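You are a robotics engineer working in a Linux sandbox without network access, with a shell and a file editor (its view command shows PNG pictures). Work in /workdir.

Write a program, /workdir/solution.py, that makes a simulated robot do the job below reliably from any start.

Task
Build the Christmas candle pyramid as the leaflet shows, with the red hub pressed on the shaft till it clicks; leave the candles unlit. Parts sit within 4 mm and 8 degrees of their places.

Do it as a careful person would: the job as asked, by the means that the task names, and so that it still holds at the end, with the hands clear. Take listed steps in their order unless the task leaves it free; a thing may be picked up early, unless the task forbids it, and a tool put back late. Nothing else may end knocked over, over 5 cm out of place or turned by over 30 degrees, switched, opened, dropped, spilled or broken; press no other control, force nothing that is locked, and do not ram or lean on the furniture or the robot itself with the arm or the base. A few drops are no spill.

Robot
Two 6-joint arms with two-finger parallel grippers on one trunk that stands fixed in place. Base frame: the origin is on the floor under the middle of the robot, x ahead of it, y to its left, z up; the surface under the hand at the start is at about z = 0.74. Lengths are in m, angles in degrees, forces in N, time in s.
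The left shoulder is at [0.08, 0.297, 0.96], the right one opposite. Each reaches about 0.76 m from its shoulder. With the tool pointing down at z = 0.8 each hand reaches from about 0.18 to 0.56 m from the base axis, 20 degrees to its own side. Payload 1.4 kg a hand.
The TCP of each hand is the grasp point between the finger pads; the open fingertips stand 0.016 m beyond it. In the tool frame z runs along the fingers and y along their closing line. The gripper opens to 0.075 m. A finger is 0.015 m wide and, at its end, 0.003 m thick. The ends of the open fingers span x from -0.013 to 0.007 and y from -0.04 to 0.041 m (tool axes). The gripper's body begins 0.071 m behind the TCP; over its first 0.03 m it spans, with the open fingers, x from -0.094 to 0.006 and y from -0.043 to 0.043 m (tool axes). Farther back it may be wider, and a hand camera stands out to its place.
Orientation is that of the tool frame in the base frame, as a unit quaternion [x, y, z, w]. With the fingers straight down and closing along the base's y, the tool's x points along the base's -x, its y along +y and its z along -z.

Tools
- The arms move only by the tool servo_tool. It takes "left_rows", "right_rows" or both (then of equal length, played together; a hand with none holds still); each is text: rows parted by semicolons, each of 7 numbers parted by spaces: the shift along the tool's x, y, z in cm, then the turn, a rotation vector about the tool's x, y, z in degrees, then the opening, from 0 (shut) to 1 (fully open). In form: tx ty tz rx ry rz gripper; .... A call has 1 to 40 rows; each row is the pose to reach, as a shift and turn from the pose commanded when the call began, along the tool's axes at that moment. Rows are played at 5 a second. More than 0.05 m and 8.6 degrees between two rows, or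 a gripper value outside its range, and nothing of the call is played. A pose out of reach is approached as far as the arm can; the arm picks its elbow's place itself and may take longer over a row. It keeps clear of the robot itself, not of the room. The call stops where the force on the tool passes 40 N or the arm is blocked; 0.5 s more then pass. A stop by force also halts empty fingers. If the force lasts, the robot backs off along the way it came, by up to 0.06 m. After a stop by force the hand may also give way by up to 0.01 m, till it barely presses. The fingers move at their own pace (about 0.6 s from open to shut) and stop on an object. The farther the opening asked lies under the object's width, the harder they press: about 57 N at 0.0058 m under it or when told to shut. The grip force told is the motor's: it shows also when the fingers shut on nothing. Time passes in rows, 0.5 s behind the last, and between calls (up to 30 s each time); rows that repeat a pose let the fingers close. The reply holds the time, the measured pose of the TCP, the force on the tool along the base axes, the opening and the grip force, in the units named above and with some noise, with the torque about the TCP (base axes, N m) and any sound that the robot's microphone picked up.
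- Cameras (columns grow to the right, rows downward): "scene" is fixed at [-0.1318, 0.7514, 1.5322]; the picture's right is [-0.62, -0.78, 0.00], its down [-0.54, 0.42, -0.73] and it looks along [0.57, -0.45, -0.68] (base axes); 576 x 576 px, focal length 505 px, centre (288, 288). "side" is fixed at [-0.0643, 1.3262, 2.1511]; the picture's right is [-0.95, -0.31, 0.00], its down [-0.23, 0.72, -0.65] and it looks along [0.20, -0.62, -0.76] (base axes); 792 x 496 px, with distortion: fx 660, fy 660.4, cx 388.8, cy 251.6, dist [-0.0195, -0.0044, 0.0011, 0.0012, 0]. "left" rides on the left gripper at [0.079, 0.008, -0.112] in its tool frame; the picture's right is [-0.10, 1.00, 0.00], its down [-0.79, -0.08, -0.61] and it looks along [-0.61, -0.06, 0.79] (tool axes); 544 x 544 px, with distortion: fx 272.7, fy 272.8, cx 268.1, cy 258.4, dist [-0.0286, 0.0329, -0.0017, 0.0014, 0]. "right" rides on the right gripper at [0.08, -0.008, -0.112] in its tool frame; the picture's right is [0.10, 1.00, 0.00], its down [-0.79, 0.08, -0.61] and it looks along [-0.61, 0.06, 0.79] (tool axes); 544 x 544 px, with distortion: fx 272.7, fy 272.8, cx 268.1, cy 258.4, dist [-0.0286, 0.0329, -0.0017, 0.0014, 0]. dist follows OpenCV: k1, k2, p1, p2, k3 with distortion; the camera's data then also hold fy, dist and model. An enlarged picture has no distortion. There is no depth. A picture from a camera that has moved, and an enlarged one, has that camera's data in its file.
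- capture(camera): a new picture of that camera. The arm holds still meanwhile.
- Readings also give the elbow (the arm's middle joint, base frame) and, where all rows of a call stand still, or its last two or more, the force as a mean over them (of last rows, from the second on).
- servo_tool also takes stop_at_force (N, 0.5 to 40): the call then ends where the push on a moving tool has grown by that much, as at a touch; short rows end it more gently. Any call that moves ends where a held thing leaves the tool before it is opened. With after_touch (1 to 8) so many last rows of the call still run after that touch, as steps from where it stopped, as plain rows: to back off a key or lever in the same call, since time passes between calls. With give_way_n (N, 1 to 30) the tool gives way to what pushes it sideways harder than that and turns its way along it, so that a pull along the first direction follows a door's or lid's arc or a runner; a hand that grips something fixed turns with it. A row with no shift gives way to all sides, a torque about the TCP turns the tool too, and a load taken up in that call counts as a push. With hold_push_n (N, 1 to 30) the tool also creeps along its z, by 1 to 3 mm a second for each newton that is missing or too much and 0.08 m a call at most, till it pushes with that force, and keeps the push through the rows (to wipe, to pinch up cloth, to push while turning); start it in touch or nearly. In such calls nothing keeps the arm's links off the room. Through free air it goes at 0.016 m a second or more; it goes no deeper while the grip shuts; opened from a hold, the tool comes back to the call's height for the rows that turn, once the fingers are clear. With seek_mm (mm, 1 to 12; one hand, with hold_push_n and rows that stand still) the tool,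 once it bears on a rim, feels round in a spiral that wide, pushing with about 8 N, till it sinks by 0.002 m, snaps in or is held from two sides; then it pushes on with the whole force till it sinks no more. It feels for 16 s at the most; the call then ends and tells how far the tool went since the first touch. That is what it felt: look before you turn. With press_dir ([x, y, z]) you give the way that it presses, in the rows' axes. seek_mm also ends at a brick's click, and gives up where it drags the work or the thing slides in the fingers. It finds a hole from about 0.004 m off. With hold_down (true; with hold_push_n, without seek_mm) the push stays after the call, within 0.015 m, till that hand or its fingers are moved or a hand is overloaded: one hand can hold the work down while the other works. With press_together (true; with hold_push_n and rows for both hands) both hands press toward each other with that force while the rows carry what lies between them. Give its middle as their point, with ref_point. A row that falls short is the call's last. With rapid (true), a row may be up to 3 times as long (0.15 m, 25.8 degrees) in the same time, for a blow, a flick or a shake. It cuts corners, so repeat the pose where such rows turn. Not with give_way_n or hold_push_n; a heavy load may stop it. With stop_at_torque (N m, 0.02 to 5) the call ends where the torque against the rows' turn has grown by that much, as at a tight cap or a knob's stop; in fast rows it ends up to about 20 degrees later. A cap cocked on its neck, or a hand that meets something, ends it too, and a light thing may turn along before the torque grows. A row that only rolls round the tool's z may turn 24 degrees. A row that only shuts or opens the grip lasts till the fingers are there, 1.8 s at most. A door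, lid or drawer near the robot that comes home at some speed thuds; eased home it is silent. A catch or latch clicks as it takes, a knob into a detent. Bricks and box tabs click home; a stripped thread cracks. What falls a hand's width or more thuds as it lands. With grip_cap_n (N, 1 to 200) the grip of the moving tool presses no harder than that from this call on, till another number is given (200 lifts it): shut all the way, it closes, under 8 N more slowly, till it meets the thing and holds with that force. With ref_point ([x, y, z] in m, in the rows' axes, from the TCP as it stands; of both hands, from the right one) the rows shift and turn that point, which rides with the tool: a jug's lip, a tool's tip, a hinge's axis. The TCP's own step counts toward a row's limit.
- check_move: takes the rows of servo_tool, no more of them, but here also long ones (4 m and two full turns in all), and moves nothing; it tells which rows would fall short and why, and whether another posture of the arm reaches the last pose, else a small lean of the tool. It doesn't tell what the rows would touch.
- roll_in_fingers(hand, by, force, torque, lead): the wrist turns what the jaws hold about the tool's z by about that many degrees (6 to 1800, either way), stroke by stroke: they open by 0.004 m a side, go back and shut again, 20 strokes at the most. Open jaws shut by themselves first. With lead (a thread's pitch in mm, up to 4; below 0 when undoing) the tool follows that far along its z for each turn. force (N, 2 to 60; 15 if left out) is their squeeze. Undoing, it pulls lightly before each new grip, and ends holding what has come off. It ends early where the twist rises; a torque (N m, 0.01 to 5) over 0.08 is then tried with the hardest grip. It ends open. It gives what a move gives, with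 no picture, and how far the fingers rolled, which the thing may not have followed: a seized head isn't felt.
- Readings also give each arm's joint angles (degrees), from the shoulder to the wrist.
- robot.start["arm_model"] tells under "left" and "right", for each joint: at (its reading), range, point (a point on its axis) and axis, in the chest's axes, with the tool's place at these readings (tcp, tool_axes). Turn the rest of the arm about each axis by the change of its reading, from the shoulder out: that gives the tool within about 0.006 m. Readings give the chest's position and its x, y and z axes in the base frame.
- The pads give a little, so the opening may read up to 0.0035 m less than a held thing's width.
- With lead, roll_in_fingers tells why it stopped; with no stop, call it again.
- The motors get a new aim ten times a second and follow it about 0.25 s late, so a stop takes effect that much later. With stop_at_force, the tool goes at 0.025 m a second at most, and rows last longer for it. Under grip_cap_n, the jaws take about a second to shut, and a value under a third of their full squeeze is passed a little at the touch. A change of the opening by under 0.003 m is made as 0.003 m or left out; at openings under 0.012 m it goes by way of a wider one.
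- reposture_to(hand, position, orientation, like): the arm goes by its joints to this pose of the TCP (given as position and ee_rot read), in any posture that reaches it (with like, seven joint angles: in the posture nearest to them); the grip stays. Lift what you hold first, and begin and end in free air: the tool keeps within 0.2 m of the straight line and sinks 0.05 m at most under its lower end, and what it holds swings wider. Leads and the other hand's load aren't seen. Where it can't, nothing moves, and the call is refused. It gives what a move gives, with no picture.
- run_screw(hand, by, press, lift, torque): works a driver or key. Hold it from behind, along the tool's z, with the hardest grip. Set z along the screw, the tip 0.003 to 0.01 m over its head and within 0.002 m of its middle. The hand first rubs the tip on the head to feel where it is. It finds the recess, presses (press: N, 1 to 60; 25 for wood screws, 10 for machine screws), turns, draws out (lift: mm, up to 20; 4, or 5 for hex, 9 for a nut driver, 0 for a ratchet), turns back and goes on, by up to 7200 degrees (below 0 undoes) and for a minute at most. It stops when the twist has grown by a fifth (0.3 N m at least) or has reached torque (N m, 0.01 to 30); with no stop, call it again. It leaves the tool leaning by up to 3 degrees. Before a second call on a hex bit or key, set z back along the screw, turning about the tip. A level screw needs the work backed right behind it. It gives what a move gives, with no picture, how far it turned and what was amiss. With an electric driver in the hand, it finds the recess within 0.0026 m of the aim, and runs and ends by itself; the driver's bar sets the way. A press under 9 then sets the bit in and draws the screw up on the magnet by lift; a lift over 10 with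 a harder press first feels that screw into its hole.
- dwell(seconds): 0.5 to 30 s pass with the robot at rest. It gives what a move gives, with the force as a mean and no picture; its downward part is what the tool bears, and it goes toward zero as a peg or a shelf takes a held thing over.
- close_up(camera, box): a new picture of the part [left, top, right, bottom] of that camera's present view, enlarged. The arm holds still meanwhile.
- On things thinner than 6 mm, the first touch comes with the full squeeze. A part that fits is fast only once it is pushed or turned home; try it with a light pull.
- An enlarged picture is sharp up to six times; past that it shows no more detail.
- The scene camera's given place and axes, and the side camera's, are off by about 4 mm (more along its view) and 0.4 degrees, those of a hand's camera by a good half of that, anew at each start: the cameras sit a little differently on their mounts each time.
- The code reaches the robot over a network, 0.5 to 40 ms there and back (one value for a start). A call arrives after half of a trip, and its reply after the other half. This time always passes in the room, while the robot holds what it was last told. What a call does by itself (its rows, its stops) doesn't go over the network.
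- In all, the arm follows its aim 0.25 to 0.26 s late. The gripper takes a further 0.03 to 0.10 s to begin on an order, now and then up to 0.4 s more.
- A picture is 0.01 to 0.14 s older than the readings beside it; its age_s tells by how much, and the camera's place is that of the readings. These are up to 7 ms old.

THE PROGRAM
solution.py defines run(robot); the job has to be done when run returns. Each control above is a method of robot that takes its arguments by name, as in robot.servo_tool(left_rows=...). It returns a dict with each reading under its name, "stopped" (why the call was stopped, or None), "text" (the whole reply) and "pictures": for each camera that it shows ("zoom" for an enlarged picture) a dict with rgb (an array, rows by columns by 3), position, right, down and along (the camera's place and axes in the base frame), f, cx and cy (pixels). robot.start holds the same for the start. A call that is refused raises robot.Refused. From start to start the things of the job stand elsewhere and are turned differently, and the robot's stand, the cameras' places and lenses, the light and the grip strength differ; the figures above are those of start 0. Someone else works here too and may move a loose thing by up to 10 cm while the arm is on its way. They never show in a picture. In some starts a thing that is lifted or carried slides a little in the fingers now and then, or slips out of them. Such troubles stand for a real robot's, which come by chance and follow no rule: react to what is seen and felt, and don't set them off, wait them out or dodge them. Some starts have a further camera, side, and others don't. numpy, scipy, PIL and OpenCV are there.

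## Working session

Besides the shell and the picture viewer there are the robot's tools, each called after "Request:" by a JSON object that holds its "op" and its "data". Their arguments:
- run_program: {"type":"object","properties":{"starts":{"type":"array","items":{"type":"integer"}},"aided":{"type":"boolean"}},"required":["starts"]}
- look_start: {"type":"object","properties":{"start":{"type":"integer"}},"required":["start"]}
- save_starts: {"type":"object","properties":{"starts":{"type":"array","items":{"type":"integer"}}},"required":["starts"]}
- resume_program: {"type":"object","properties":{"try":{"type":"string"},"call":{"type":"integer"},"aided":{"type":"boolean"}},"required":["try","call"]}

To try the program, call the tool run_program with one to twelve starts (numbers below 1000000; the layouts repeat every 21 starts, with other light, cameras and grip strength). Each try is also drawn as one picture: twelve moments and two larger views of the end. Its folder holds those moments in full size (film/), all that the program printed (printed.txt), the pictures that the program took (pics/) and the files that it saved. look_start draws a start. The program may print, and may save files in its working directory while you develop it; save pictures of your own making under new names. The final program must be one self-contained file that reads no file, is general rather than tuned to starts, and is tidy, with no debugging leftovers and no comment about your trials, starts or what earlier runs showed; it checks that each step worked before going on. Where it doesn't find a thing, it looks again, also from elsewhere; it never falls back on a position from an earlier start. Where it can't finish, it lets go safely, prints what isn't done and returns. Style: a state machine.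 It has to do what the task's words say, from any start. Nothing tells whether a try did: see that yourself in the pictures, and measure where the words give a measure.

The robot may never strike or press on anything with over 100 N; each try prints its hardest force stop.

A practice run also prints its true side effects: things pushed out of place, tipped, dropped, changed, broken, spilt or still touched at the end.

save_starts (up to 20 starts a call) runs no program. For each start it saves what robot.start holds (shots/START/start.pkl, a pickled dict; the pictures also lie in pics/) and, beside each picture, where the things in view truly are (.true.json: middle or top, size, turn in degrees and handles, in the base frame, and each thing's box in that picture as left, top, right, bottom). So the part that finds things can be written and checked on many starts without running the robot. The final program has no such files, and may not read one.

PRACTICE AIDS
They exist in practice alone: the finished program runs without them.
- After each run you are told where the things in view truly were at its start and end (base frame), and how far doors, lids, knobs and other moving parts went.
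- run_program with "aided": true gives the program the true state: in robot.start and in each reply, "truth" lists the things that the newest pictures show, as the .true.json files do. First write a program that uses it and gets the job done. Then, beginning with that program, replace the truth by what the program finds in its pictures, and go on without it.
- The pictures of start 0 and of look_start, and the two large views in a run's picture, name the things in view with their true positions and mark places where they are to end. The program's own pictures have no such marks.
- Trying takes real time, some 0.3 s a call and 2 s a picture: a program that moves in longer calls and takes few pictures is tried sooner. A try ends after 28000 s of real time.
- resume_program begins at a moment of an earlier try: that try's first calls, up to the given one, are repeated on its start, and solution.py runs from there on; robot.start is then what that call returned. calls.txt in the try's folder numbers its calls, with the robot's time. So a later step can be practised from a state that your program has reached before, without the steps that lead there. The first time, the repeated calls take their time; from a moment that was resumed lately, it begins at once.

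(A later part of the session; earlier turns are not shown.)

```bash
cd /workdir && awk '/== choose call 4[6-9][0-9]/{p=1} p' runs/034_start43/dev.txt | grep -v "^     \|confirm" | cut -c1-130 | head -230
```

```text
== choose call 483 cpu 89
== plan call 483 cpu 89
   route candle 12.8 [('left', 15, array([ 0.,  0., 56.]))] turn 0 2.8s
== take call 483 cpu 92
   grasp miss [-0.79  0.33  1.59] [0.48 1.7  1.31]
   width 12.5 14.0
   lifted [ 0.74 -0.59 -2.19]
== plan call 495 cpu 93
   route candle 12.8 [] turn 0 0.0s
== put call 495 cpu 93
   put left lean 18 [ 2.83 91.37  5.86] 12.8
   eyes 2 [array([ 0.06,  0.18, -0.98]), array([ 0.81, -0.37, -0.46])] 0.27522798165082163
   at [ -1.81   0.52 -17.77] [ 3.41 -0.07 -0.  ] short [-0.51  0.17 -1.  ] [-5.81  1.29  0.31]
   at [ 0.77  0.65 -6.37] [ 0.    0.06 -0.  ] short [ 0.7   0.31 -1.62] [-2.31  0.6   0.37]
   at [-0.21  0.53  3.46] [-0.16  0.06  0.  ] short [-0.08  0.49 -0.73] [-0.22 -0.51  1.29]
   at [-5.54  2.84 13.38] [ 2.51  4.7  -0.  ] short [ 0.57  0.25 -0.06] [-5.07  1.78  4.63]
   final [-5.84  3.15 -0.32  2.25  5.25 -0.  ] at [ 5.81 81.79  6.32]
== verify call 520 cpu 95
== choose call 520 cpu 95
== plan call 520 cpu 95
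   route candle 7.9 [('left', 30, array([ 0.,  0., 56.]))] turn 0 2.4s
== take call 520 cpu 97
   grasp miss [-0.15  0.62  1.49] [-3.42  4.19  0.96]
   width 12.7 14.0
   lifted [ 0.34 -0.99 -2.2 ]
== plan call 532 cpu 98
   route candle 6.5 [] turn 0 0.0s
== put call 532 cpu 98
   put left lean 32 [ 2.85 91.12  5.87] 6.5
   eyes 2 [array([ 0.36, -0.63, -0.69]), array([ 0.34,  0.67, -0.66])] 0.344952981783968
   at [  8.85  -2.21 -14.86] [ 0.17 -0.61 -0.  ] short [ 6.97 -1.36  0.78] [-7.03  2.99  1.8 ]
   at [11.69 -3.69 -3.77] [-0.49 -2.18  0.  ] short [ 9.06 -2.98  1.14] [-4.63  1.19  1.53]
   at [12.21 -2.29 -3.25] [-0.39 -2.75  0.  ] short [11.14 -2.99  2.37] [-3.22  1.39  1.05]
   at [12.24 -0.84 -3.53] [-0.31 -2.68  0.  ] short [11.72 -2.81  3.07] [-3.53  1.49  1.95]
   at [12.96  0.5  -0.42] [-0.04 -2.96  0.  ] short [12.02 -1.71  0.06] [-3.55  1.76  9.25]
   at [12.39  0.94 -4.44] [-0.19 -2.56  0.  ] short [11.32 -1.55  2.58] [-0.14 -0.11  2.4 ]
   at [12.41  1.05 -3.99] [-0.17 -2.85  0.  ] short [10.98 -1.15  2.89] [ 2.38 -1.2   1.53]
   at [12.44  0.69 -3.86] [-0.04 -2.99  0.  ] short [11.58 -1.1   4.13] [ 0.99 -1.5   0.51]
   at [12.97  0.19 -0.4 ] [-0.01 -2.93  0.  ] short [12.79 -0.85  0.23] [-6.79  2.27  5.6 ]
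   at [12.09 -0.56 -5.29] [-0.44 -2.65  0.  ] short [11.52 -0.69  2.4 ] [-0.96  1.09  3.39]
   at [12.05  0.   -5.45] [-0.22 -2.76  0.  ] short [11.63 -0.97  2.34] [-1.74  0.29  2.77]
   at [12.22  0.49 -5.45] [-0.05 -2.85  0.  ] short [11.66 -0.72  2.29] [-0.65 -1.21  3.19]
   at [12.96  0.26 -0.44] [ 0.26 -2.67 -0.  ] short [12.68 -0.34 -0.51] [-7.3   3.47  6.1 ]
   at [12.04 -1.14 -4.95] [-0.2  -2.85  0.  ] short [10.83 -1.39  2.27] [-6.43  1.59  1.8 ]
   at [12.38 -1.13 -3.86] [-0.12 -2.9   0.  ] short [11.44 -2.17  3.31] [-0.02 -0.1   1.  ]
   at [12.18 -1.03 -3.64] [-0.18 -2.83  0.  ] short [12.15 -1.56  4.13] [-2.2   0.2   0.17]
   at [12.98 -0.64 -0.35] [-0.3 -3.2  0. ] short [12.57 -1.01  0.29] [-0.33  1.37  8.  ]
   at [12.28 -0.24 -4.97] [-0.34 -2.77  0.  ] short [10.73 -1.9   2.81] [-4.22  0.19  1.33]
   at [12.52 -0.25 -3.33] [-0.27 -2.69  0.  ] short [12.04 -1.65  3.95] [ 2.7  -1.2   0.04]
   at [12.56 -0.26 -3.28] [-0.29 -2.72  0.  ] short [12.14 -1.57  4.56] [-4.9   1.6   0.13]
   at [12.96  0.14 -0.37] [ 0.22 -2.91 -0.  ] short [12.63 -0.31  0.07] [-7.42  4.37  7.6 ]
   at [12.51 -0.03 -3.65] [-0.06 -2.78 -0.  ] short [11.36 -1.18  3.75] [-0.13 -1.11  1.59]
   at [12.39 -0.05 -4.1 ] [-0.11 -2.86 -0.  ] short [11.75 -1.04  3.71] [-6.78  2.   -1.3 ]
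   at [12.41 -0.03 -4.16] [-0.14 -2.96 -0.  ] short [11.84 -0.97  3.92] [-6.9   1.4  -0.31]
   at [12.94 -0.22 -0.33] [-0.23 -2.99 -0.  ] short [12.18 -1.1  -0.04] [-1.25  1.27  9.09]
   at [11.86 -1.07 -5.78] [-0.34 -2.84  0.  ] short [10.5  -2.04  1.83] [-1.75  0.69  2.87]
   at [12.33 -0.97 -3.47] [-0.28 -2.85 -0.  ] short [11.53 -2.05  3.89] [-0.02 -1.4   0.99]
   at [12.14 -0.99 -3.87] [-0.34 -2.9  -0.  ] short [11.49 -2.34  4.08] [-5.39  1.1  -0.98]
   at [12.79 -0.53 -0.31] [ 0.08 -3.13 -0.  ] short [12.44 -1.81  0.45] [-1.31  0.87  6.78]
   at [12.3   0.79 -3.86] [-0.09 -2.59 -0.  ] short [11.   -1.29  3.33] [ 1.79 -1.1   0.92]
   at [12.23  0.73 -4.31] [-0.28 -2.92 -0.  ] short [11.55 -0.63  3.93] [-7.89  1.5  -0.42]
   at [12.35  0.56 -4.03] [-0.26 -2.98 -0.  ] short [11.67 -0.37  3.74] [ 0.81 -2.1  -0.69]
   at [12.83 -0.1  -0.37] [ 0.4  -3.17 -0.  ] short [12.37 -0.13  0.15] [-5.    2.77  6.43]
!! trouble Blocked('it does not go in') 
== recover call 674 cpu 105
   regain 0.92 [-0.06 -0.21 -0.   -0.13 -0.06 -0.05]
== plan call 681 cpu 105
   route candle 9.2 [] turn 30 0.2s
== steer call 681 cpu 106
   stroke base base right lean 28 at [-101.36   -2.76   26.33] 30 [0. 0. 0.] share 1.00 12.2
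   grasp near [-1.51  2.53  0.63] [-2.28 -2.91 -0.02]
   grasp near [-0.07 -0.25 -0.39] [ 0.2 -0.9  0.8]
   grasp miss [ 0.26 -0.76  2.3 ] [-3.64 -3.91  5.77]
   width 10.8 8.0
   lag [ 3.91 -6.43 -0.  ] [-0.63  3.3   1.29]
   lag [ 1.14  0.8  -0.  ] [-0.82  3.5   0.49]
   lag [ 1.14  0.8  -0.  ] [-0.82  3.5   0.49]
   steered 29.967555704025855 [-3.46  1.24  0.  ] [3.47 2.02 2.23]
   moved [-2.59  2.18  0.  ] [-0.   0.  30.2]
== plan call 704 cpu 106
   route candle 11.2 [] turn 0 0.0s
== put call 704 cpu 106
   put left lean 33 [-37.85  80.99   5.82] 11.0
   eyes 2 [array([ 0.2 , -0.71, -0.68]), array([ 0.52,  0.53, -0.67])] 0.27692837220248306
   at [ -0.2   -9.18 -13.09] [-1.05  0.13  0.  ] short [-0.3  -5.77  1.15] [-1.56  3.19  3.89]
   at [ -0.44 -11.55  -4.67] [-2.24 -0.05  0.  ] short [-0.5  -8.64  0.26] [-0.36  2.89  3.41]
   at [ -0.27 -12.36  -2.06] [-3.22  0.19  0.  ] short [ -0.5  -11.55   2.75] [2.47 3.69 2.05]
   at [  0.04 -12.4   -1.51] [-3.37 -0.03  0.  ] short [ -0.74 -11.67   4.46] [3.08 3.1  1.46]
   at [ -0.13 -12.62  -0.26] [-3.19 -0.18  0.  ] short [ -0.2  -11.45   0.19] [-1.72  6.27  7.3 ]
   at [  1.3  -11.5   -5.33] [-2.78  0.11  0.  ] short [  0.21 -10.5    2.03] [0.02 4.48 4.52]
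   at [  1.29 -11.58  -4.68] [-2.71  0.11  0.  ] short [  1.11 -10.96   2.36] [-0.15  5.09  2.82]
   at [  1.38 -11.61  -4.63] [-2.66 -0.1   0.  ] short [  1.17 -11.56   2.43] [-1.03  3.99  1.4 ]
   at [  0.36 -12.51  -0.27] [-3.01 -0.16  0.  ] short [  0.84 -11.68  -0.96] [-1.84  6.47  8.8 ]
   at [  0.86 -11.74  -4.24] [-2.96 -0.03  0.  ] short [  1.08 -10.89   2.53] [0.13 3.79 3.92]
   at [  0.99 -11.67  -4.27] [-2.82 -0.24  0.  ] short [  1.16 -11.06   2.8 ] [-1.61  3.8   0.29]
   at [  1.08 -11.49  -4.45] [-2.7  -0.47  0.  ] short [  1.23 -11.15   2.78] [-0.82  4.39  1.2 ]
   at [ -0.45 -12.54  -0.23] [-3.31 -0.12  0.  ] short [  0.68 -10.73   0.06] [-4.67  4.86 10.55]
   at [ -1.08 -11.28  -5.44] [-2.9   0.14  0.  ] short [ -0.24 -10.72   1.5 ] [0.03 2.08 4.21]
   at [ -1.24 -11.66  -3.2 ] [-2.88  0.41  0.  ] short [ -0.89 -11.33   3.73] [-4.31  5.2   0.05]
   at [ -1.15 -11.46  -3.68] [-2.61  0.28  0.  ] short [ -1.07 -11.18   3.61] [ 3.4   2.8  -0.14]
   at [ -1.75 -12.3   -0.09] [-2.9   0.24  0.  ] short [ -1.92 -11.25  -0.07] [-0.76  6.06  9.71]
   at [ -0.4  -11.28  -6.2 ] [-2.82  0.46  0.  ] short [ -0.68 -10.37   1.41] [0.03 3.98 4.22]
   at [ -0.09 -11.51  -5.41] [-3.    0.32  0.  ] short [ -0.89 -11.38   1.4 ] [1.86 4.39 2.35]
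   at [  0.33 -11.88  -3.2 ] [-2.78  0.34  0.  ] short [ -0.84 -11.64   2.78] [3.48 2.7  1.27]
   at [  0.09 -12.44  -0.2 ] [-3.19  0.48  0.  ] short [  0.17 -11.22  -0.44] [-4.04  6.86  8.46]
   at [  0.84 -11.27  -5.49] [-2.72  0.35  0.  ] short [ -0.39 -10.55   1.89] [-2.57  4.78  3.88]
   at [  0.86 -11.35  -4.8 ] [-2.62  0.19  0.  ] short [  0.3  -11.04   1.97] [-3.35  6.29  2.47]
   at [  0.93 -11.32  -4.75] [-2.53  0.06  0.  ] short [  0.34 -11.27   2.27] [-2.34  5.19  2.48]
   at [ -0.71 -12.44  -0.16] [-2.9   0.14  0.  ] short [ -0.15 -11.02  -0.59] [-0.39  3.65 11.91]
   at [ -0.18 -11.33  -4.57] [-2.87  0.18  0.  ] short [ -0.22 -10.64   2.07] [1.46 2.89 2.33]
   at [ -0.1  -11.74  -3.32] [-2.9   0.21  0.  ] short [ -0.46 -11.09   3.4 ] [3.69 2.3  0.67]
   at [  0.06 -11.61  -3.72] [-3.07  0.11  0.  ] short [ -0.33 -10.75   3.5 ] [ 0.54  4.31 -2.77]
   at [ -0.94 -12.46  -0.23] [-2.88 -0.01  0.  ] short [ -1.36 -11.82   0.17] [-1.33  4.77  7.7 ]
!! trouble Short('the arm has fallen short') 
== recover call 831 cpu 112
   settle right [ 1.19  1.69 -0.68  0.09 -0.18  0.39] [ 0.1  -0.5  -0.6  -0.04  0.12  0.18] 0.7000000000000455 None
   settle left [ 1.62 -4.34 -0.04 -1.3   0.15 -0.22] [ 0.2   0.4  -0.4   0.08  0.    0.18] 0.7000000000000455 None
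   regain 0.84 [ 0.6  -0.39  0.05 -0.31 -0.52  0.15]
== plan call 843 cpu 113
   route candle 12.5 [] turn 0 0.0s
== put call 843 cpu 113
   put left lean 35 [-37.84  77.1    5.84] 12.5
   eyes 2 [array([ 0.32, -0.67, -0.67]), array([ 0.62,  0.65, -0.45])] 0.27311550885518193
   at [ -7.2   -2.72 -11.94] [-5.14 -2.42  0.  ] short [-4.04 -3.06 -0.75] [0.06 0.89 2.2 ]
   at [-7.37 -4.55 -4.46] [-6.7  -2.45  0.01] short [-6.03 -3.54 -0.9 ] [ 5.6   0.21 -0.21]
   at [-6.74 -4.33 -3.64] [-7.07 -2.16  0.01] short [-6.67 -4.63 -1.18] [ 0.81  1.1  -0.78]
   at [-6.31 -3.81 -3.65] [-7.28 -2.56  0.01] short [-6.13 -4.55 -0.5 ] [0.04 1.29 3.61]
!! trouble Lost('the candle is not where it was') 
== recover call 870 cpu 115
   regain 0.83 [ -3.33   5.94   3.51 -19.65 -15.78  -1.72]
== plan call 877 cpu 116
   route candle 12.5 [] turn 0 0.0s
== put call 877 cpu 116
   put left lean 36 [-38.24  76.54   5.84] 12.7
   eyes 2 [array([ 0.37, -0.67, -0.64]), array([ 0.62,  0.66, -0.44])] 0.27520901132493153
   at [  7.09  -5.12 -13.06] [-0.12 -1.6   0.  ] short [ 7.25 -1.41  1.97] [-7.85  2.38  2.79]
   at [10.35 -7.32 -1.08] [-1.07 -1.98  0.  ] short [ 8.92 -4.28  4.22] [-3.03  2.09  1.76]
   at [10.12 -7.33 -0.98] [-1.43 -2.55  0.  ] short [ 9.58 -6.85  5.34] [-6.82  4.49  1.01]
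   at [10.1  -6.99 -1.84] [-1.66 -2.74  0.  ] short [ 9.84 -7.61  6.17] [-0.64  3.49  2.3 ]
   at [10.52 -6.46 -0.43] [-1.38 -2.72  0.  ] short [10.68 -6.78  0.79] [-4.64  6.43 14.86]
   at [11.84 -4.16 -1.74] [-1.28 -2.89  0.  ] short [10.18 -5.08  5.12] [0.17 1.79 1.61]
   at [11.83 -4.11 -2.03] [-1.28 -2.96  0.  ] short [10.67 -5.94  6.06] [-4.5   2.29 -0.26]
   at [11.82 -3.94 -2.04] [-1.21 -2.99  0.  ] short [10.65 -5.76  6.09] [1.56 0.39 2.53]
   at [12.08 -3.65 -0.33] [-0.79 -3.11  0.  ] short [11.62 -4.98  0.66] [-9.53  8.13 14.09]
   at [11.93 -3.4  -2.51] [-1.03 -2.71  0.  ] short [ 9.97 -5.24  4.79] [-1.25  0.89  3.18]
   at [12.07 -3.36 -2.29] [-1.09 -2.89  0.  ] short [11.25 -5.01  5.54] [-1.8   0.9  -0.02]
   at [12.03 -3.4  -2.32] [-1.1  -2.92  0.  ] short [11.47 -4.49  5.61] [-4.    1.89 -0.05]
   at [12.28 -3.27 -0.35] [-0.67 -3.28  0.  ] short [12.07 -3.78  1.03] [-4.35  3.13 15.95]
   at [11.96 -3.68 -1.96] [-1.11 -2.9   0.  ] short [10.84 -4.1   5.45] [-5.44  3.68  2.13]
   at [12.05 -3.79 -1.26] [-1.13 -2.78  0.  ] short [11.5  -4.93  6.62] [-6.62  3.49  1.01]
   at [12.03 -3.78 -1.25] [-1.13 -2.8   0.  ] short [11.72 -4.97  6.77] [-5.51  2.39  0.72]
   at [12.25 -3.38 -0.4 ] [-0.64 -3.3   0.  ] short [11.73 -5.15  0.79] [-2.92  3.04 13.97]
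   at [11.88  1.04 -3.36] [-0.26 -2.73  0.  ] short [ 9.96 -2.39  4.46] [-4.87  1.48  4.03]
   at [12.18  1.72 -2.07] [-0.11 -2.92  0.  ] short [11.11 -0.9   5.44] [-4.52 -0.11  1.53]
   at [12.11  1.61 -2.18] [ 0.06 -2.99 -0.  ] short [11.54 -0.32  6.  ] [-4.82 -0.01  1.03]
   at [12.27  2.34 -0.25] [ 1.31 -2.94 -0.  ] short [12.66  1.46  0.58] [-8.08  4.94 11.1 ]
   at [11.23  2.23 -5.28] [ 0.45 -2.58 -0.  ] short [ 9.55 -0.21  2.17] [-1.45  0.08  3.28]
   at [11.43  2.21 -4.66] [ 0.43 -3.09 -0.  ] short [10.48  1.14  3.3 ] [-0.53 -1.41  1.89]
   at [11.99  1.74 -3.14] [ 0.58 -2.96 -0.  ] short [11.53  1.46  4.33] [ 0.6 -2.7  0.5]
   at [12.23  1.95 -0.22] [ 1.1  -2.79 -0.  ] short [11.91  2.09  0.71] [-3.47  0.45 10.95]
   at [11.66 -0.42 -4.64] [ 0.1  -2.88 -0.  ] short [ 9.74 -0.14  3.09] [-2.55  0.48  3.36]
   at [11.76 -0.39 -4.19] [ 0.42 -3.11 -0.  ] short [11.06 -0.26  3.44] [-1.23 -1.01  1.98]
   at [11.71 -0.36 -4.28] [ 0.39 -3.17 -0.  ] short [10.73 -0.92  3.68] [-6.    0.49 -0.09]
   at [12.4   0.68 -0.35] [ 0.84 -3.35 -0.  ] short [11.94  0.62  0.24] [-0.48  1.95 11.4 ]
   at [11.64  0.47 -4.64] [ 0.12 -2.75 -0.  ] short [10.05  0.01  2.7 ] [-1.55  1.19  3.18]
   at [12.01  0.76 -3.35] [ 0.32 -3.05 -0.  ] short [11.31  0.4   4.47] [-6.63  0.99  1.6 ]
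   at [12.    0.72 -3.42] [ 0.33 -3.07 -0.  ] short [11.36  0.61  4.51] [-6.81  0.99  0.2 ]
   at [12.44  1.17 -0.28] [ 0.98 -3.08 -0.  ] short [11.98  1.27  0.43] [-10.19   4.34  11.56]
!! trouble Blocked('it does not go in') 
== recover call 1020 cpu 123
   regain 0.96 [ 0.06  0.17  0.14  0.3  -0.08  0.03]
== lay_down call 1026 cpu 125
== survey call 1031 cpu 125
   rotor 0.68 0.34290554333692536
   facing 19.8 -0.4 yaw -128
   examined snowman True [ 0.72 -1.14 -0.03  0.05 -0.01 -0.83]
   found candle 0.98 [  23.52 -203.28    6.94] tilt 89 yaw -72
== choose call 1075 cpu 140
== plan call 1075 cpu 140
   route candle 8.2 [('left', 42, array([-0.,  0., 56.]))] turn 0 2.3s
== take call 1075 cpu 142
   grasp miss [-0.69 -0.27  0.24] [-0.94  2.29  2.7 ]
   width 12.7 14.0
   lifted [ 0.54 -0.99 -2.6 ]
== plan call 1086 cpu 142
   route candle 6.6 [] turn 0 0.0s
== put call 1086 cpu 142
   put left lean 43 [-38.37  71.3    6.  ] 6.6
   eyes 1 [array([ 0.75, -0.31, -0.58])] 0.17439585675620817
   at [  8.93   0.44 -13.88] [-0.68 -1.33  0.  ] short [ 6.43 -1.98  1.88] [-4.16  1.19  3.54]
   at [12.23  1.9  -0.39] [-0.2 -2.5  0. ] short [8.92 1.47 4.26] [-3.36 -0.51  3.54]
   at [12.15  1.69 -0.12] [ 0.4  -2.86  0.  ] short [11.18  1.84  6.24] [-3.85 -0.91  2.84]
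   at [11.9   1.5  -0.89] [ 0.51 -2.73  0.  ] short [11.12  1.91  7.25] [-1.8  -2.8  -0.24]
   at [11.41  1.86  0.04] [ 0.51 -2.74  0.  ] short [10.14  2.13  1.18] [-9.71  2.23 19.86]
   at [11.77 -1.28 -2.02] [ 0.17 -2.79  0.  ] short [10.42  0.56  5.36] [-2.55 -0.31  3.26]
   at [12.06 -1.31 -1.23] [ 0.11 -3.05  0.  ] short [11.11 -0.23  6.34] [-6.23  1.1   2.21]
   at [11.9  -1.43 -1.17] [-0.06 -2.8   0.  ] short [11.43 -0.2   6.59] [-6.33  1.8   1.91]
   at [10.17  0.16 -0.07] [-0.01 -3.06  0.  ] short [8.71 0.   0.52] [-11.26   4.64  16.74]
   at [ 9.72 -5.33 -0.12] [-1.1  -3.26  0.  ] short [ 8.26 -3.19  6.72] [-4.42  1.9   1.44]
   at [ 9.85 -5.56  0.21] [-1.37 -3.04  0.  ] short [ 9.59 -4.21  7.74] [-0.01 -0.1   0.8 ]
   at [ 9.78 -5.45  0.29] [-1.52 -3.09  0.  ] short [ 9.03 -5.87  7.74] [0.15 1.59 3.41]
   at [ 3.12 -1.94  0.44] [-1.14 -1.01  0.  ] short [ 3.85 -3.06  1.22] [-7.07  3.16 10.6 ]
   at [ 5.   -1.98 -4.16] [-1.92 -2.97  0.  ] short [ 3.31 -2.67  1.99] [-1.25 -0.31  3.18]
   at [ 6.48 -3.07 -1.1 ] [-1.63 -2.67  0.  ] short [ 5.53 -4.16  6.02] [-0.21 -0.6   0.49]
   at [ 6.83 -3.32 -0.28] [-1.41 -2.39 -0.  ] short [ 6.14 -4.46  7.34] [-0.21  0.2   0.7 ]
   at [ 3.44 -1.58  1.76] [-0.67 -1.42 -0.  ] short [ 3.81 -3.    2.32] [-4.26  1.96  9.84]
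   at [-5.43  1.86  1.92] [0.18 1.12 0.  ] short [-1.33  0.19 -3.09] [-7.54  5.04 15.2 ]
   at [-5.39  1.85  1.48] [0.59 0.78 0.  ] short [-2.04 -1.25 -0.2 ] [-3.17  1.36 10.66]
   at [ 8.32 -2.56 -3.55] [-2.29 -5.87 -0.  ] short [ 0.89 -0.03  1.64] [ 3.64 -1.89 -2.55]
   at [ 2.28 -1.54 -4.89] [-0.48 -1.39 -0.  ] short [ 1.5  -0.97  2.03] [0.76 0.09 2.31]
   at [ 3.17 -1.9  -4.78] [-1.   -1.32 -0.  ] short [ 3.21 -1.96  2.51] [-4.95  3.79  3.24]
   at [ 2.81 -3.06  1.16] [-0.69 -0.98 -0.  ] short [ 0.46 -1.43  0.63] [-4.68  3.18  5.34]
   at [-0.11  0.15 -7.38] [-0.17 -0.06 -0.  ] short [-1.36 -0.7  -2.32] [0.34 0.28 3.91]
   at [-1.28  3.26  1.53] [0.31 0.63 0.  ] short [-1.79  1.06 -3.1 ] [ 2.53 -2.39 -2.17]
   at [-6.64  3.58  5.27] [0.85 1.77 0.  ] short [-4.26  1.71 -5.3 ] [ 4.3  -3.5  -0.15]
   at [-6.43  3.49  8.47] [0.89 1.68 0.  ] short [-4.11  2.47 -4.34] [ 3.79 -1.91  0.55]
   at [-6.14  3.45  9.17] [0.79 1.46 0.  ] short [-3.11  1.49 -3.83] [ 4.71 -3.   -0.94]
   at [-6.15  3.42  9.55] [ 0.9   1.24 -0.  ] short [-3.09  1.77 -2.7 ] [ 5.17 -2.81  1.67]
   at [-6.12  3.37  9.66] [ 1.22  1.63 -0.  ] short [-1.99  1.27 -0.97] [ 1.69 -1.53  7.02]
   at [-4.63 -1.89 -4.35] [-4.03 -8.16  0.  ] short [-0.52 -0.48  0.43] [ 2.15 -2.09 -3.07]
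   at [ 1.53 -1.99 -4.69] [-0.29 -0.34  0.  ] short [ 0.26 -1.16  0.13] [0.54 0.48 3.81]
   at [ 0.2   0.97 -5.3 ] [ 0.08 -0.18  0.  ] short [-0.62 -1.76 -0.83] [ 0.72 -1.   -1.09]
   at [0.08 0.18 4.39] [ 0.08 -0.06 -0.  ] short [-0.15 -0.02  0.62] [-0.19  1.   -0.8 ]
   at [-1.4   0.95 11.68] [ 0.31  0.5  -0.  ] short [-0.09 -0.39 -0.17] [ 0.78 -1.    1.01]
   final [-2.11  1.22 -0.77  0.47  0.97 -0.  ] at [ 1.12 82.83  6.77]
== verify call 1211 cpu 148
== choose call 1211 cpu 148
== steer call 1211 cpu 148
   stroke base base left lean 28 at [-101.36    2.76   26.33] -31 [0. 0. 0.] share 1.00 12.0
   grasp near [-0.97 -0.26  1.2 ] [-2.33  2.89  1.68]
```

```bash
cd /workdir && awk '/== put call 495/{p=1} /== put call 532/{q=1} p{print} q&&/at \[/{exit}' runs/034_start43/dev.txt | grep -v hover | cut -c1-150; cat dev/lm.py
```

```text
== put call 495 cpu 93
   put left lean 18 [ 2.83 91.37  5.86] 12.8
   eyes 2 [array([ 0.06,  0.18, -0.98]), array([ 0.81, -0.37, -0.46])] 0.27522798165082163
     look 125 tray 0.85/559 | l   1.6   0.2  -0.3   0.1  -0.1   0.3 m6 | r   0.6   0.1  -0.1   0.0   0.0  -0.1 m1
       candle    0.66/197   2.0  -0.2  -3.3  -0.1   3.6   0.3 | sd   0.3   0.4   0.4   0.7   0.4   2.1
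       base      0.86/694  -0.3  -0.3   0.0   0.0  -0.0  -0.2 | sd   0.2   0.2   0.0   0.0   0.0   0.1
   at [ -1.81   0.52 -17.77] [ 3.41 -0.07 -0.  ] short [-0.51  0.17 -1.  ] [-5.81  1.29  0.31]
     look 126 tray 0.87/233 | l   0.4  -0.1  -0.1   0.1   0.0   0.1 m1 | r  -0.1   0.2  -0.2   0.0  -0.0   0.0 m1
       candle    0.52/172  -0.0  -0.1  -0.0   0.0  -0.1   0.0 | sd   0.3   0.4   0.3   0.7   0.4   2.1
       base      0.80/459   0.1   0.1   0.0   0.0   0.0   0.0 | sd   0.2   0.2   0.0   0.0   0.0   0.1
     look 127 WIDE tray 0.86/233 | l   0.4  -0.1  -0.1   0.1   0.0   0.1 m1 | r  -0.1   0.2  -0.2   0.0  -0.0   0.0 m1
       candle    0.55/157   0.2  -1.8   0.8   0.8   0.4   0.4 | sd   0.3   0.7   0.4   1.6   0.5   5.5
       base      0.81/456   0.2   0.1   0.0   0.0   0.0   0.0 | sd   0.2   0.2   0.0   0.0   0.0   0.1
   at [ 0.77  0.65 -6.37] [ 0.    0.06 -0.  ] short [ 0.7   0.31 -1.62] [-2.31  0.6   0.37]
     look 128 tray 0.87/178 | l   0.1  -0.3  -0.3  -0.0   0.1  -0.0 m0 | r  -0.1   0.0  -0.0  -0.0  -0.0   0.0 m0
       candle    0.57/121  -0.1  -0.1   0.1   0.1  -0.2   0.0 | sd   0.3   0.5   0.6   0.7   0.4   2.1
       base      0.80/405   0.1  -0.0   0.0   0.0   0.0  -0.0 | sd   0.2   0.2   0.0   0.0   0.0   0.1
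     look 129 WIDE tray 0.86/178 | l   0.1  -0.3  -0.3  -0.0   0.1  -0.0 m0 | r  -0.1   0.0  -0.0  -0.0  -0.0   0.0 m0
       candle    0.53/109  -0.4  -0.0   0.7  -0.6  -0.3  -0.2 | sd   0.4   0.8   1.1   1.7   0.6   5.5
       base      0.81/402   0.2  -0.1   0.0   0.0   0.0  -0.0 | sd   0.3   0.2   0.0   0.0   0.0   0.1
   at [-0.21  0.53  3.46] [-0.16  0.06  0.  ] short [-0.08  0.49 -0.73] [-0.22 -0.51  1.29]
     look 130 tray 0.82/162 | l   0.6   0.0   0.5  -0.1  -0.1   0.1 m1 | r  -0.1  -0.0  -0.1  -0.0  -0.0  -0.0 m0
       candle    0.58/101  -0.3  -0.1   0.3   0.1  -0.2   0.0 | sd   0.4   0.6   0.7   0.8   0.6   2.2
       base      0.83/409  -0.1  -0.1   0.0   0.0   0.0   0.0 | sd   0.3   0.2   0.0   0.0   0.0   0.1
     look 131 WIDE tray 0.82/162 | l   0.5  -0.0   0.6  -0.1  -0.1   0.1 m1 | r  -0.1  -0.0  -0.1  -0.0  -0.0  -0.0 m0
       candle    0.72/95    0.9  -6.0   1.9   5.0   1.4   1.5 | sd   0.5   1.1   1.0   1.7   1.0   5.4
       base      0.86/404  -0.1  -0.1   0.0   0.0   0.0   0.0 | sd   0.3   0.2   0.0   0.0   0.0   0.1
   at [-5.54  2.84 13.38] [ 2.51  4.7  -0.  ] short [ 0.57  0.25 -0.06] [-5.07  1.78  4.63]
     look 132 tray 0.86/582 | l  -0.1  -1.4  -0.8  -0.0   0.1  -0.1 m6 | r   0.0   0.1  -0.3  -0.1   0.0   0.0 m2
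       candle    0.71/231  -0.2  -0.1   1.0   0.6  -0.5   0.3 | sd   0.6   0.4   0.4   0.5   0.6   3.3
       base      0.90/660  -0.1   0.2  -0.0   0.0  -0.0  -0.0 | sd   0.2   0.2   0.0   0.0   0.0   0.1
   final [-5.84  3.15 -0.32  2.25  5.25 -0.  ] at [ 5.81 81.79  6.32]
== verify call 520 cpu 95
== choose call 520 cpu 95
== plan call 520 cpu 95
   route candle 7.9 [('left', 30, array([ 0.,  0., 56.]))] turn 0 2.4s
== take call 520 cpu 97
     look 133 tray 0.75/523 | l  -0.4   1.0  -0.4   0.2  -0.1  -0.1 m3
       candle    0.97/166   0.8   0.2  -1.3  -0.3   0.1   0.0 | sd   0.6   1.4   0.8   1.2   0.6   2.5
     look 134 tray 0.79/433 | l  -0.6   0.2  -0.5  -0.0   0.1  -0.1 m1
       candle    0.90/171   0.2  -0.4  -0.3   0.0   0.0  -0.0 | sd   0.5   1.2   0.6   1.2   0.5   2.5
   grasp miss [-0.15  0.62  1.49] [-3.42  4.19  0.96]
   width 12.7 14.0
   lifted [ 0.34 -0.99 -2.2 ]
     look 135 tray 0.77/536 | l   0.0   0.6  -0.6   0.1  -0.0  -0.1 m2
       candle    0.75/162   1.3  -0.4  -0.4   0.0   1.8   0.1 | sd   0.4   0.2   0.8   0.9   1.3   1.3
== plan call 532 cpu 98
   route candle 6.5 [] turn 0 0.0s
== put call 532 cpu 98
   put left lean 32 [ 2.85 91.12  5.87] 6.5
   eyes 2 [array([ 0.36, -0.63, -0.69]), array([ 0.34,  0.67, -0.66])] 0.344952981783968
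     look 136 tray 0.85/540 | l  -0.5   0.9  -0.6   0.1   0.1   0.2 m2 | r   0.7  -0.2   0.6   0.0  -0.0   0.2 m3
       candle    0.87/216  -0.1   0.4  -0.7  -0.3  -1.0   0.2 | sd   0.3   0.2   0.4   1.1   0.8   1.9
       base      0.81/768   0.2  -0.2  -0.0   0.0  -0.0  -0.1 | sd   0.2   0.2   0.0   0.0   0.0   0.1
   at [  8.85  -2.21 -14.86] [ 0.17 -0.61 -0.  ] short [ 6.97 -1.36  0.78] [-7.03  2.99  1.8 ]
# lm.py SIZE COLS run:look[.view] ... -> tmp/a.png
import sys,cv2,glob,numpy as np
size=int(sys.argv[1]); cols=int(sys.argv[2]); ims=[]
for arg in sys.argv[3:]:
    if ':' in arg: r,a=arg.split(':'); run='/workdir/runs/'+r
    else: a=arg
    if a[0]=='p':
        ims.append(cv2.imread(glob.glob(f'{run}/pics/{int(a[1:]):03d}_*.png')[0])); continue
    k,*w=a.split('.'); im=cv2.imread(f'{run}/look{int(k):03d}.jpg'); n=im.shape[1]//im.shape[0]
    for i in (map(int,w) if w else range(n)):
        t=im[:,i*im.shape[0]:(i+1)*im.shape[0]].copy(); cv2.putText(t,f'{run.split("start")[1]}:{k}.{i}',(4,20),0,.7,(0,255,255),2); ims.append(t)
ims=[cv2.resize(i,(size,size),interpolation=cv2.INTER_AREA) for i in ims]; ims+=[ims[0]*0]*(-len(ims)%cols)
cv2.imwrite('/workdir/tmp/a.png',np.vstack([np.hstack(ims[k:k+cols]) for k in range(0,len(ims),cols)]))
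```

```bash
cd /workdir && rm -f tmp/a.png; python3 dev/lm.py 480 4 034_start43:125 131 132 && ls tmp/a.png
```

```text
tmp/a.png
```

View /workdir/tmp/a.png

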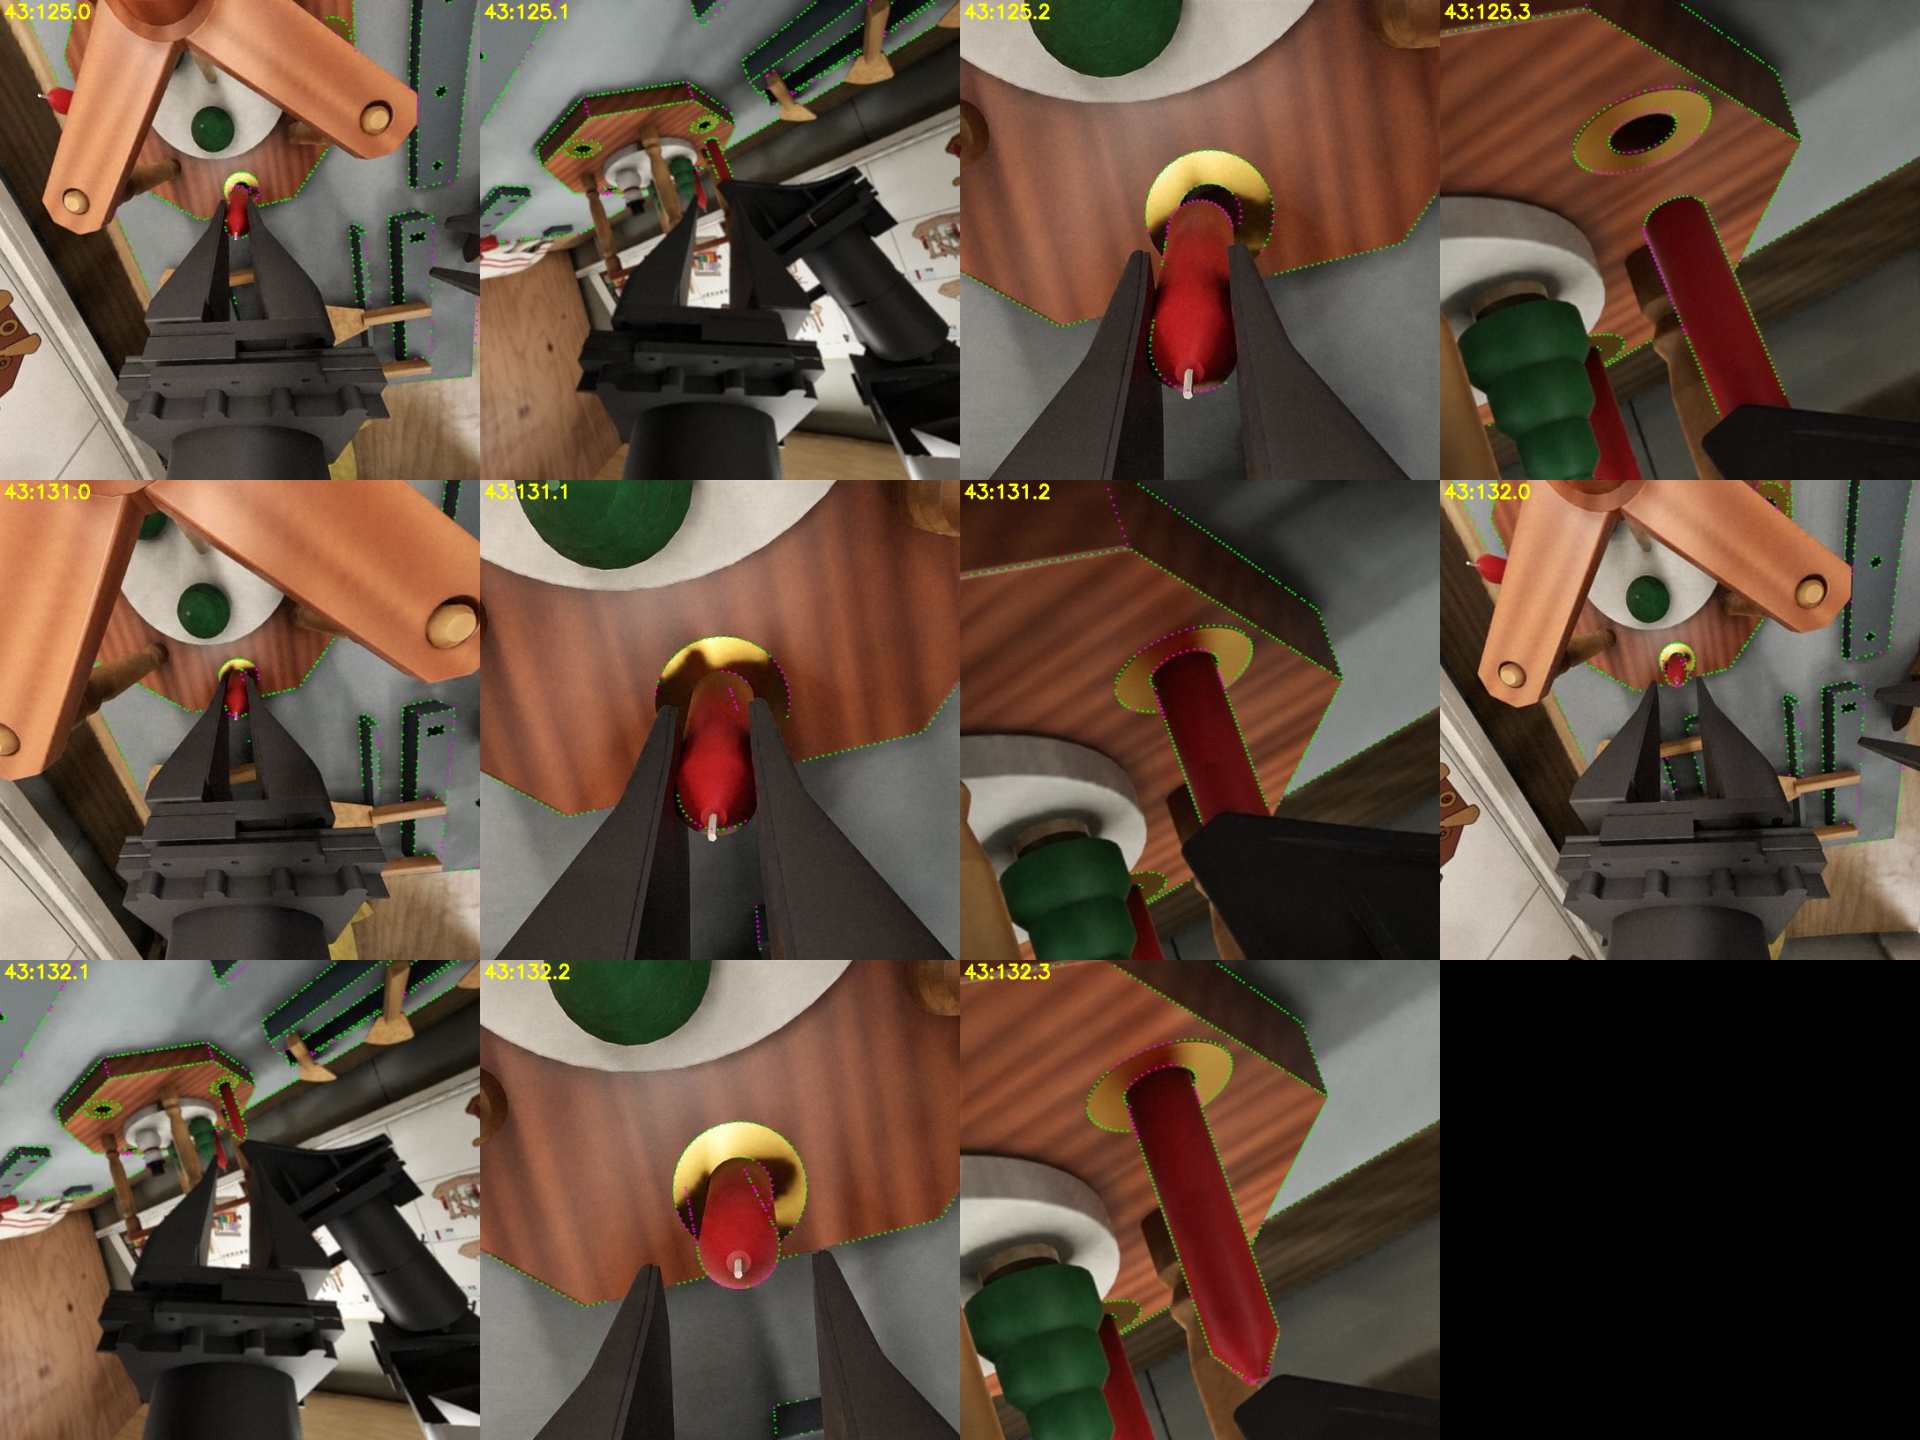

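```bash
cd /workdir && for s in 44 46 47; do echo "--- $s"; grep -B14 "^!! trouble Lost('the paddle" runs/034_start$s/dev.txt | grep -v "hover\|base  \|lag\|turntable 0" | cut -c1-130 | head -${N:-60}; done
```

```text
--- 44
== plan call 909 cpu 136
   route paddle 8.5 [('left', 42, array([33.,  0., 25.]))] turn 60 5.7s
== steer call 909 cpu 141
   stroke turntable paddle right lean 60 at [24.22  0.   25.1 ] 60 [0. 0. 0.] share 1.00 10.1
     look 218 tray 1.00/8 | r  -0.1   0.1  -0.3   0.0   0.0   0.0 m0
       paddle    0.89/9    -0.0  -0.1   0.0   0.2   0.6   0.4 | sd   0.9   1.1   0.5   0.7   0.8   1.5
       hub       0.91/313  -0.0  -0.0   0.1  -0.5   0.0  -0.2 | sd   0.9   0.7   0.4   0.7   0.7   3.5
       turntable 1.00/1     0.0  -0.1   0.1   0.1  -0.1  -0.2 | sd   0.7   0.7   0.4   0.6   0.6   3.5
     look 219 WIDE tray 1.00/8 | r  -0.1  -0.0  -0.2  -0.0   0.0   0.0 m0
       paddle    0.55/11   -0.1  -0.1   0.0   0.4   1.0   0.7 | sd   2.2   2.1   0.9   1.0   1.0   2.0
       hub       0.89/313   0.2   0.2   0.1  -1.0  -0.0  -0.3 | sd   1.9   1.2   0.8   1.3   1.9  10.3
       turntable 1.00/3     0.0  -0.0   0.1   0.4  -0.1  -0.3 | sd   2.1   2.1   0.8   1.0   2.0  10.3
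!! trouble Lost('the paddle is not where it was') 
--
== plan call 952 cpu 146
   route paddle 8.4 [('left', 42, array([33.,  0., 25.]))] turn 60 8.3s
== steer call 952 cpu 151
   stroke turntable paddle right lean 60 at [28.49  0.   19.29] 60 [0. 0. 0.] share 1.00 7.1
     look 232 tray 1.00/4 | r  -0.4   0.2  -0.3  -0.0   0.0   0.0 m0
       paddle    0.00/10   -0.8  -0.3  -0.9   0.7  -0.0  -0.8 | sd   1.2   1.5   1.1   1.5   1.7   3.4
       hub       0.91/322   0.3   0.2  -0.1  -0.9   0.1  -0.3 | sd   1.4   0.7   1.1   1.0   1.0   3.2
       turntable 1.00/4     0.2  -0.4  -0.1   0.4   0.2  -0.4 | sd   1.5   1.5   1.1   0.9   0.9   3.2
     look 233 WIDE tray 1.00/4 | r  -0.3   0.0  -0.3  -0.0   0.0   0.0 m0
       paddle    0.00/9     0.2   0.1  -0.0   1.6   1.3 -10.2 | sd   2.3   2.6   1.2   2.3   3.7   2.2
       hub       0.91/322   0.4   0.2  -0.1  -1.1  -0.0  -0.3 | sd   2.2   1.2   1.3   2.1   2.1  10.2
       turntable 1.00/4     0.1  -0.2  -0.1   0.4   0.2  -0.4 | sd   2.5   2.5   1.3   2.1   2.1  10.2
!! trouble Lost('the paddle is not where it was') 
--
== plan call 995 cpu 156
   route paddle 8.4 [('left', 42, array([33.,  0., 25.]))] turn 60 5.9s
== steer call 995 cpu 161
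   stroke turntable paddle right lean 60 at [24.22  0.   25.1 ] 60 [0. 0. 0.] share 1.00 10.3
     look 246 tray 0.83/6 | r  -0.7   0.3  -0.7  -0.1   0.1   0.1 m1
       paddle    0.50/13   -1.0  -0.6  -0.4   2.2   0.4  -3.0 | sd   1.4   1.5   0.9   1.0   1.7   1.9
       hub       0.90/314   0.0  -0.1  -0.2  -0.7   0.3  -0.6 | sd   1.3   0.8   1.1   0.7   0.9   3.2
       turntable 1.00/7     0.1  -0.5  -0.2   0.3   0.2  -0.6 | sd   1.5   1.5   1.1   0.6   0.9   3.2
     look 247 WIDE tray 0.80/5 | r  -0.7   0.1  -0.8  -0.1   0.1   0.1 m1
       paddle    0.67/3    -0.2   0.1  -0.5   2.4   0.9  -3.9 | sd   2.5   2.6   1.6   2.6   4.2   3.9
       hub       0.91/314   0.1  -0.2  -0.2  -0.8   0.1  -0.4 | sd   2.1   1.2   1.3   1.2   2.0  10.2
       turntable 1.00/7     0.1  -0.3  -0.2   0.2   0.2  -0.5 | sd   2.5   2.4   1.3   0.8   2.1  10.2
!! trouble Lost('the paddle is not where it was') 
--
== plan call 1049 cpu 170
   route paddle 10.2 [] turn 60 0.1s
== steer call 1049 cpu 170
   stroke turntable paddle right lean 60 at [24.22  0.   25.1 ] 60 [0. 0. 0.] share 1.00 10.3
     look 263 tray 1.00/14 | r  -0.6   0.2  -0.6  -0.0   0.1   0.1 m1
       paddle    0.29/14    0.2   0.1  -0.1   0.3   0.2   0.7 | sd   1.2   1.5   1.1   1.4   1.6   2.2
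       hub       0.92/318   0.3   0.4  -0.1  -1.0   0.2  -0.2 | sd   1.4   0.7   1.1   1.0   1.0   3.2
       turntable 1.00/4     0.1  -0.4  -0.1   0.4   0.2  -0.2 | sd   1.5   1.5   1.1   0.9   0.9   3.2
     look 264 WIDE tray 1.00/14 | r  -0.5   0.1  -0.6  -0.1   0.1   0.1 m1
       paddle    0.07/20   -0.8  -0.7   0.8   0.5  -0.4   8.9 | sd   1.8   2.2   0.6   3.3   3.4   5.6
       hub       0.91/315   0.3   0.3  -0.1  -1.0  -0.0  -0.5 | sd   2.2   1.1   1.3   1.2   2.0  10.2
       turntable 1.00/5     0.1  -0.2  -0.1   0.3   0.2  -0.5 | sd   2.5   2.5   1.3   1.0   2.1  10.2
!! trouble Lost('the paddle is not where it was') 
--
== plan call 1101 cpu 176
   route paddle 5.5 [('left', 44, array([20., -2., 25.]))] turn 60 8.3s
== steer call 1101 cpu 184
   stroke turntable paddle right lean 60 at [28.49  0.   19.29] 60 [0. 0. 0.] share 1.00 7.1
--- 46
     look 219 tray 1.00/4 | l   0.2   0.1   0.2   0.0  -0.0   0.0 m0
       paddle    0.90/12    0.0   0.0  -0.0  -0.0   0.2  -0.3 | sd   0.7   0.7   0.4   1.3   0.6   1.8
       hub       0.89/314   0.1  -0.1  -0.0  -0.4   0.3  -0.6 | sd   0.7   0.4   0.3   0.5   0.5   2.8
     look 220 WIDE tray 1.00/3 | l   0.1  -0.0   0.2  -0.0  -0.0   0.0 m0
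       paddle    0.00/0     0.0   0.0   0.0   0.0   0.0  -0.0 | sd   2.2   2.2   1.1   4.4   4.3  14.1
       hub       0.87/310  -0.1  -0.2  -0.0  -0.7   0.4   0.5 | sd   1.6   0.9   0.8   2.0   2.0  10.5
!! trouble Lost('the paddle is not where it was') 
--
       turntable 1.00/8    -0.0   0.0   0.0   0.2  -0.2  -0.1 | sd   2.5   2.4   1.3   0.9   2.0  10.2
     look 235 tray 0.91/11 | l  -0.2  -0.0  -0.2   0.0   0.0  -0.0 m0
       paddle    0.91/11    0.7   0.0  -0.2  -0.3   0.6  -0.4 | sd   2.5   0.9   0.8   1.7   0.7   2.0
       hub       0.88/304   0.2   0.1  -0.1  -0.2   0.4  -0.9 | sd   1.6   0.7   1.0   0.7   1.3   7.5
     look 236 WIDE tray 0.83/12 | l  -0.2  -0.0  -0.2   0.0   0.0  -0.0 m0
       paddle    0.85/13   -0.5  -0.3   0.8  -1.1  -1.2   1.9 | sd   3.3   2.2   1.2   3.4   1.6  10.4
       hub       0.83/314   0.3   0.0  -0.4  -1.0   1.4  -2.0 | sd   1.9   1.0   1.2   2.1   2.4  13.3
       turntable 1.00/16   -0.3   0.1  -0.4   0.0   0.6  -1.7 | sd   3.2   3.1   1.2   2.0   2.4  13.3
!! trouble Lost('the paddle is not where it was') 
--
== plan call 1043 cpu 143
   route paddle 4.6 [('left', 42, array([20.,  0., 25.]))] turn -75 4.5s
== steer call 1043 cpu 147
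   stroke turntable paddle left lean 60 at [28.49  0.   19.29] -75 [0. 0. 0.] share 1.00 7.5
     look 249 tray 1.00/22 | l  -0.4  -0.3  -0.5   0.0   0.1  -0.1 m1
       paddle    0.70/10   -0.0   0.1  -0.0   0.4   0.1   0.5 | sd   2.6   1.0   0.9   2.0   1.2   2.6
       hub       0.88/272  -0.1  -0.0  -0.1   0.3   0.3   0.4 | sd   1.4   0.7   1.1   0.8   0.9   3.2
     look 250 WIDE tray 1.00/23 | l  -0.4  -0.1  -0.5   0.1   0.1  -0.1 m0
       paddle    0.60/10    0.0  -0.1   0.1   0.8   0.1   1.1 | sd   3.3   2.0   1.2   3.5   3.3   5.9
       hub       0.87/272  -0.1   0.0  -0.1   0.1   0.3   0.4 | sd   2.1   1.1   1.3   1.2   2.0  10.2
!! trouble Lost('the paddle is not where it was') 
--- 47
       hub       0.89/340   0.4  -0.1  -0.0  -0.0  -0.2   0.2 | sd   0.6   0.8   0.3   0.6   0.7   3.4
       turntable 1.00/3     0.0   0.1  -0.0   0.1   0.1   0.2 | sd   0.6   0.6   0.3   0.5   0.4   3.4
     look 343 tray 1.00/43 | l  -0.1  -0.1   0.0  -0.0   0.0   0.0 m0
       paddle    0.94/18    0.0   0.0   0.0   0.0   0.1   0.1 | sd   0.7   0.5   0.4   0.8   0.4   1.1
       hub       0.89/344  -0.0   0.0  -0.0   0.0  -0.0  -0.1 | sd   0.6   0.7   0.3   0.4   0.5   2.6
     look 344 WIDE tray 1.00/43 | l  -0.1   0.0  -0.1  -0.0   0.0   0.0 m0
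       paddle    0.98/16   -0.0  -0.0  -0.0  -0.0   0.2   0.3 | sd   2.2   1.8   0.9   3.0   1.0   2.3
       hub       0.90/343  -0.0   0.0  -0.1   0.1  -0.0  -0.2 | sd   2.1   2.2   0.8   1.4   1.6  10.3
!! trouble Lost('the paddle is not where it was') 
```

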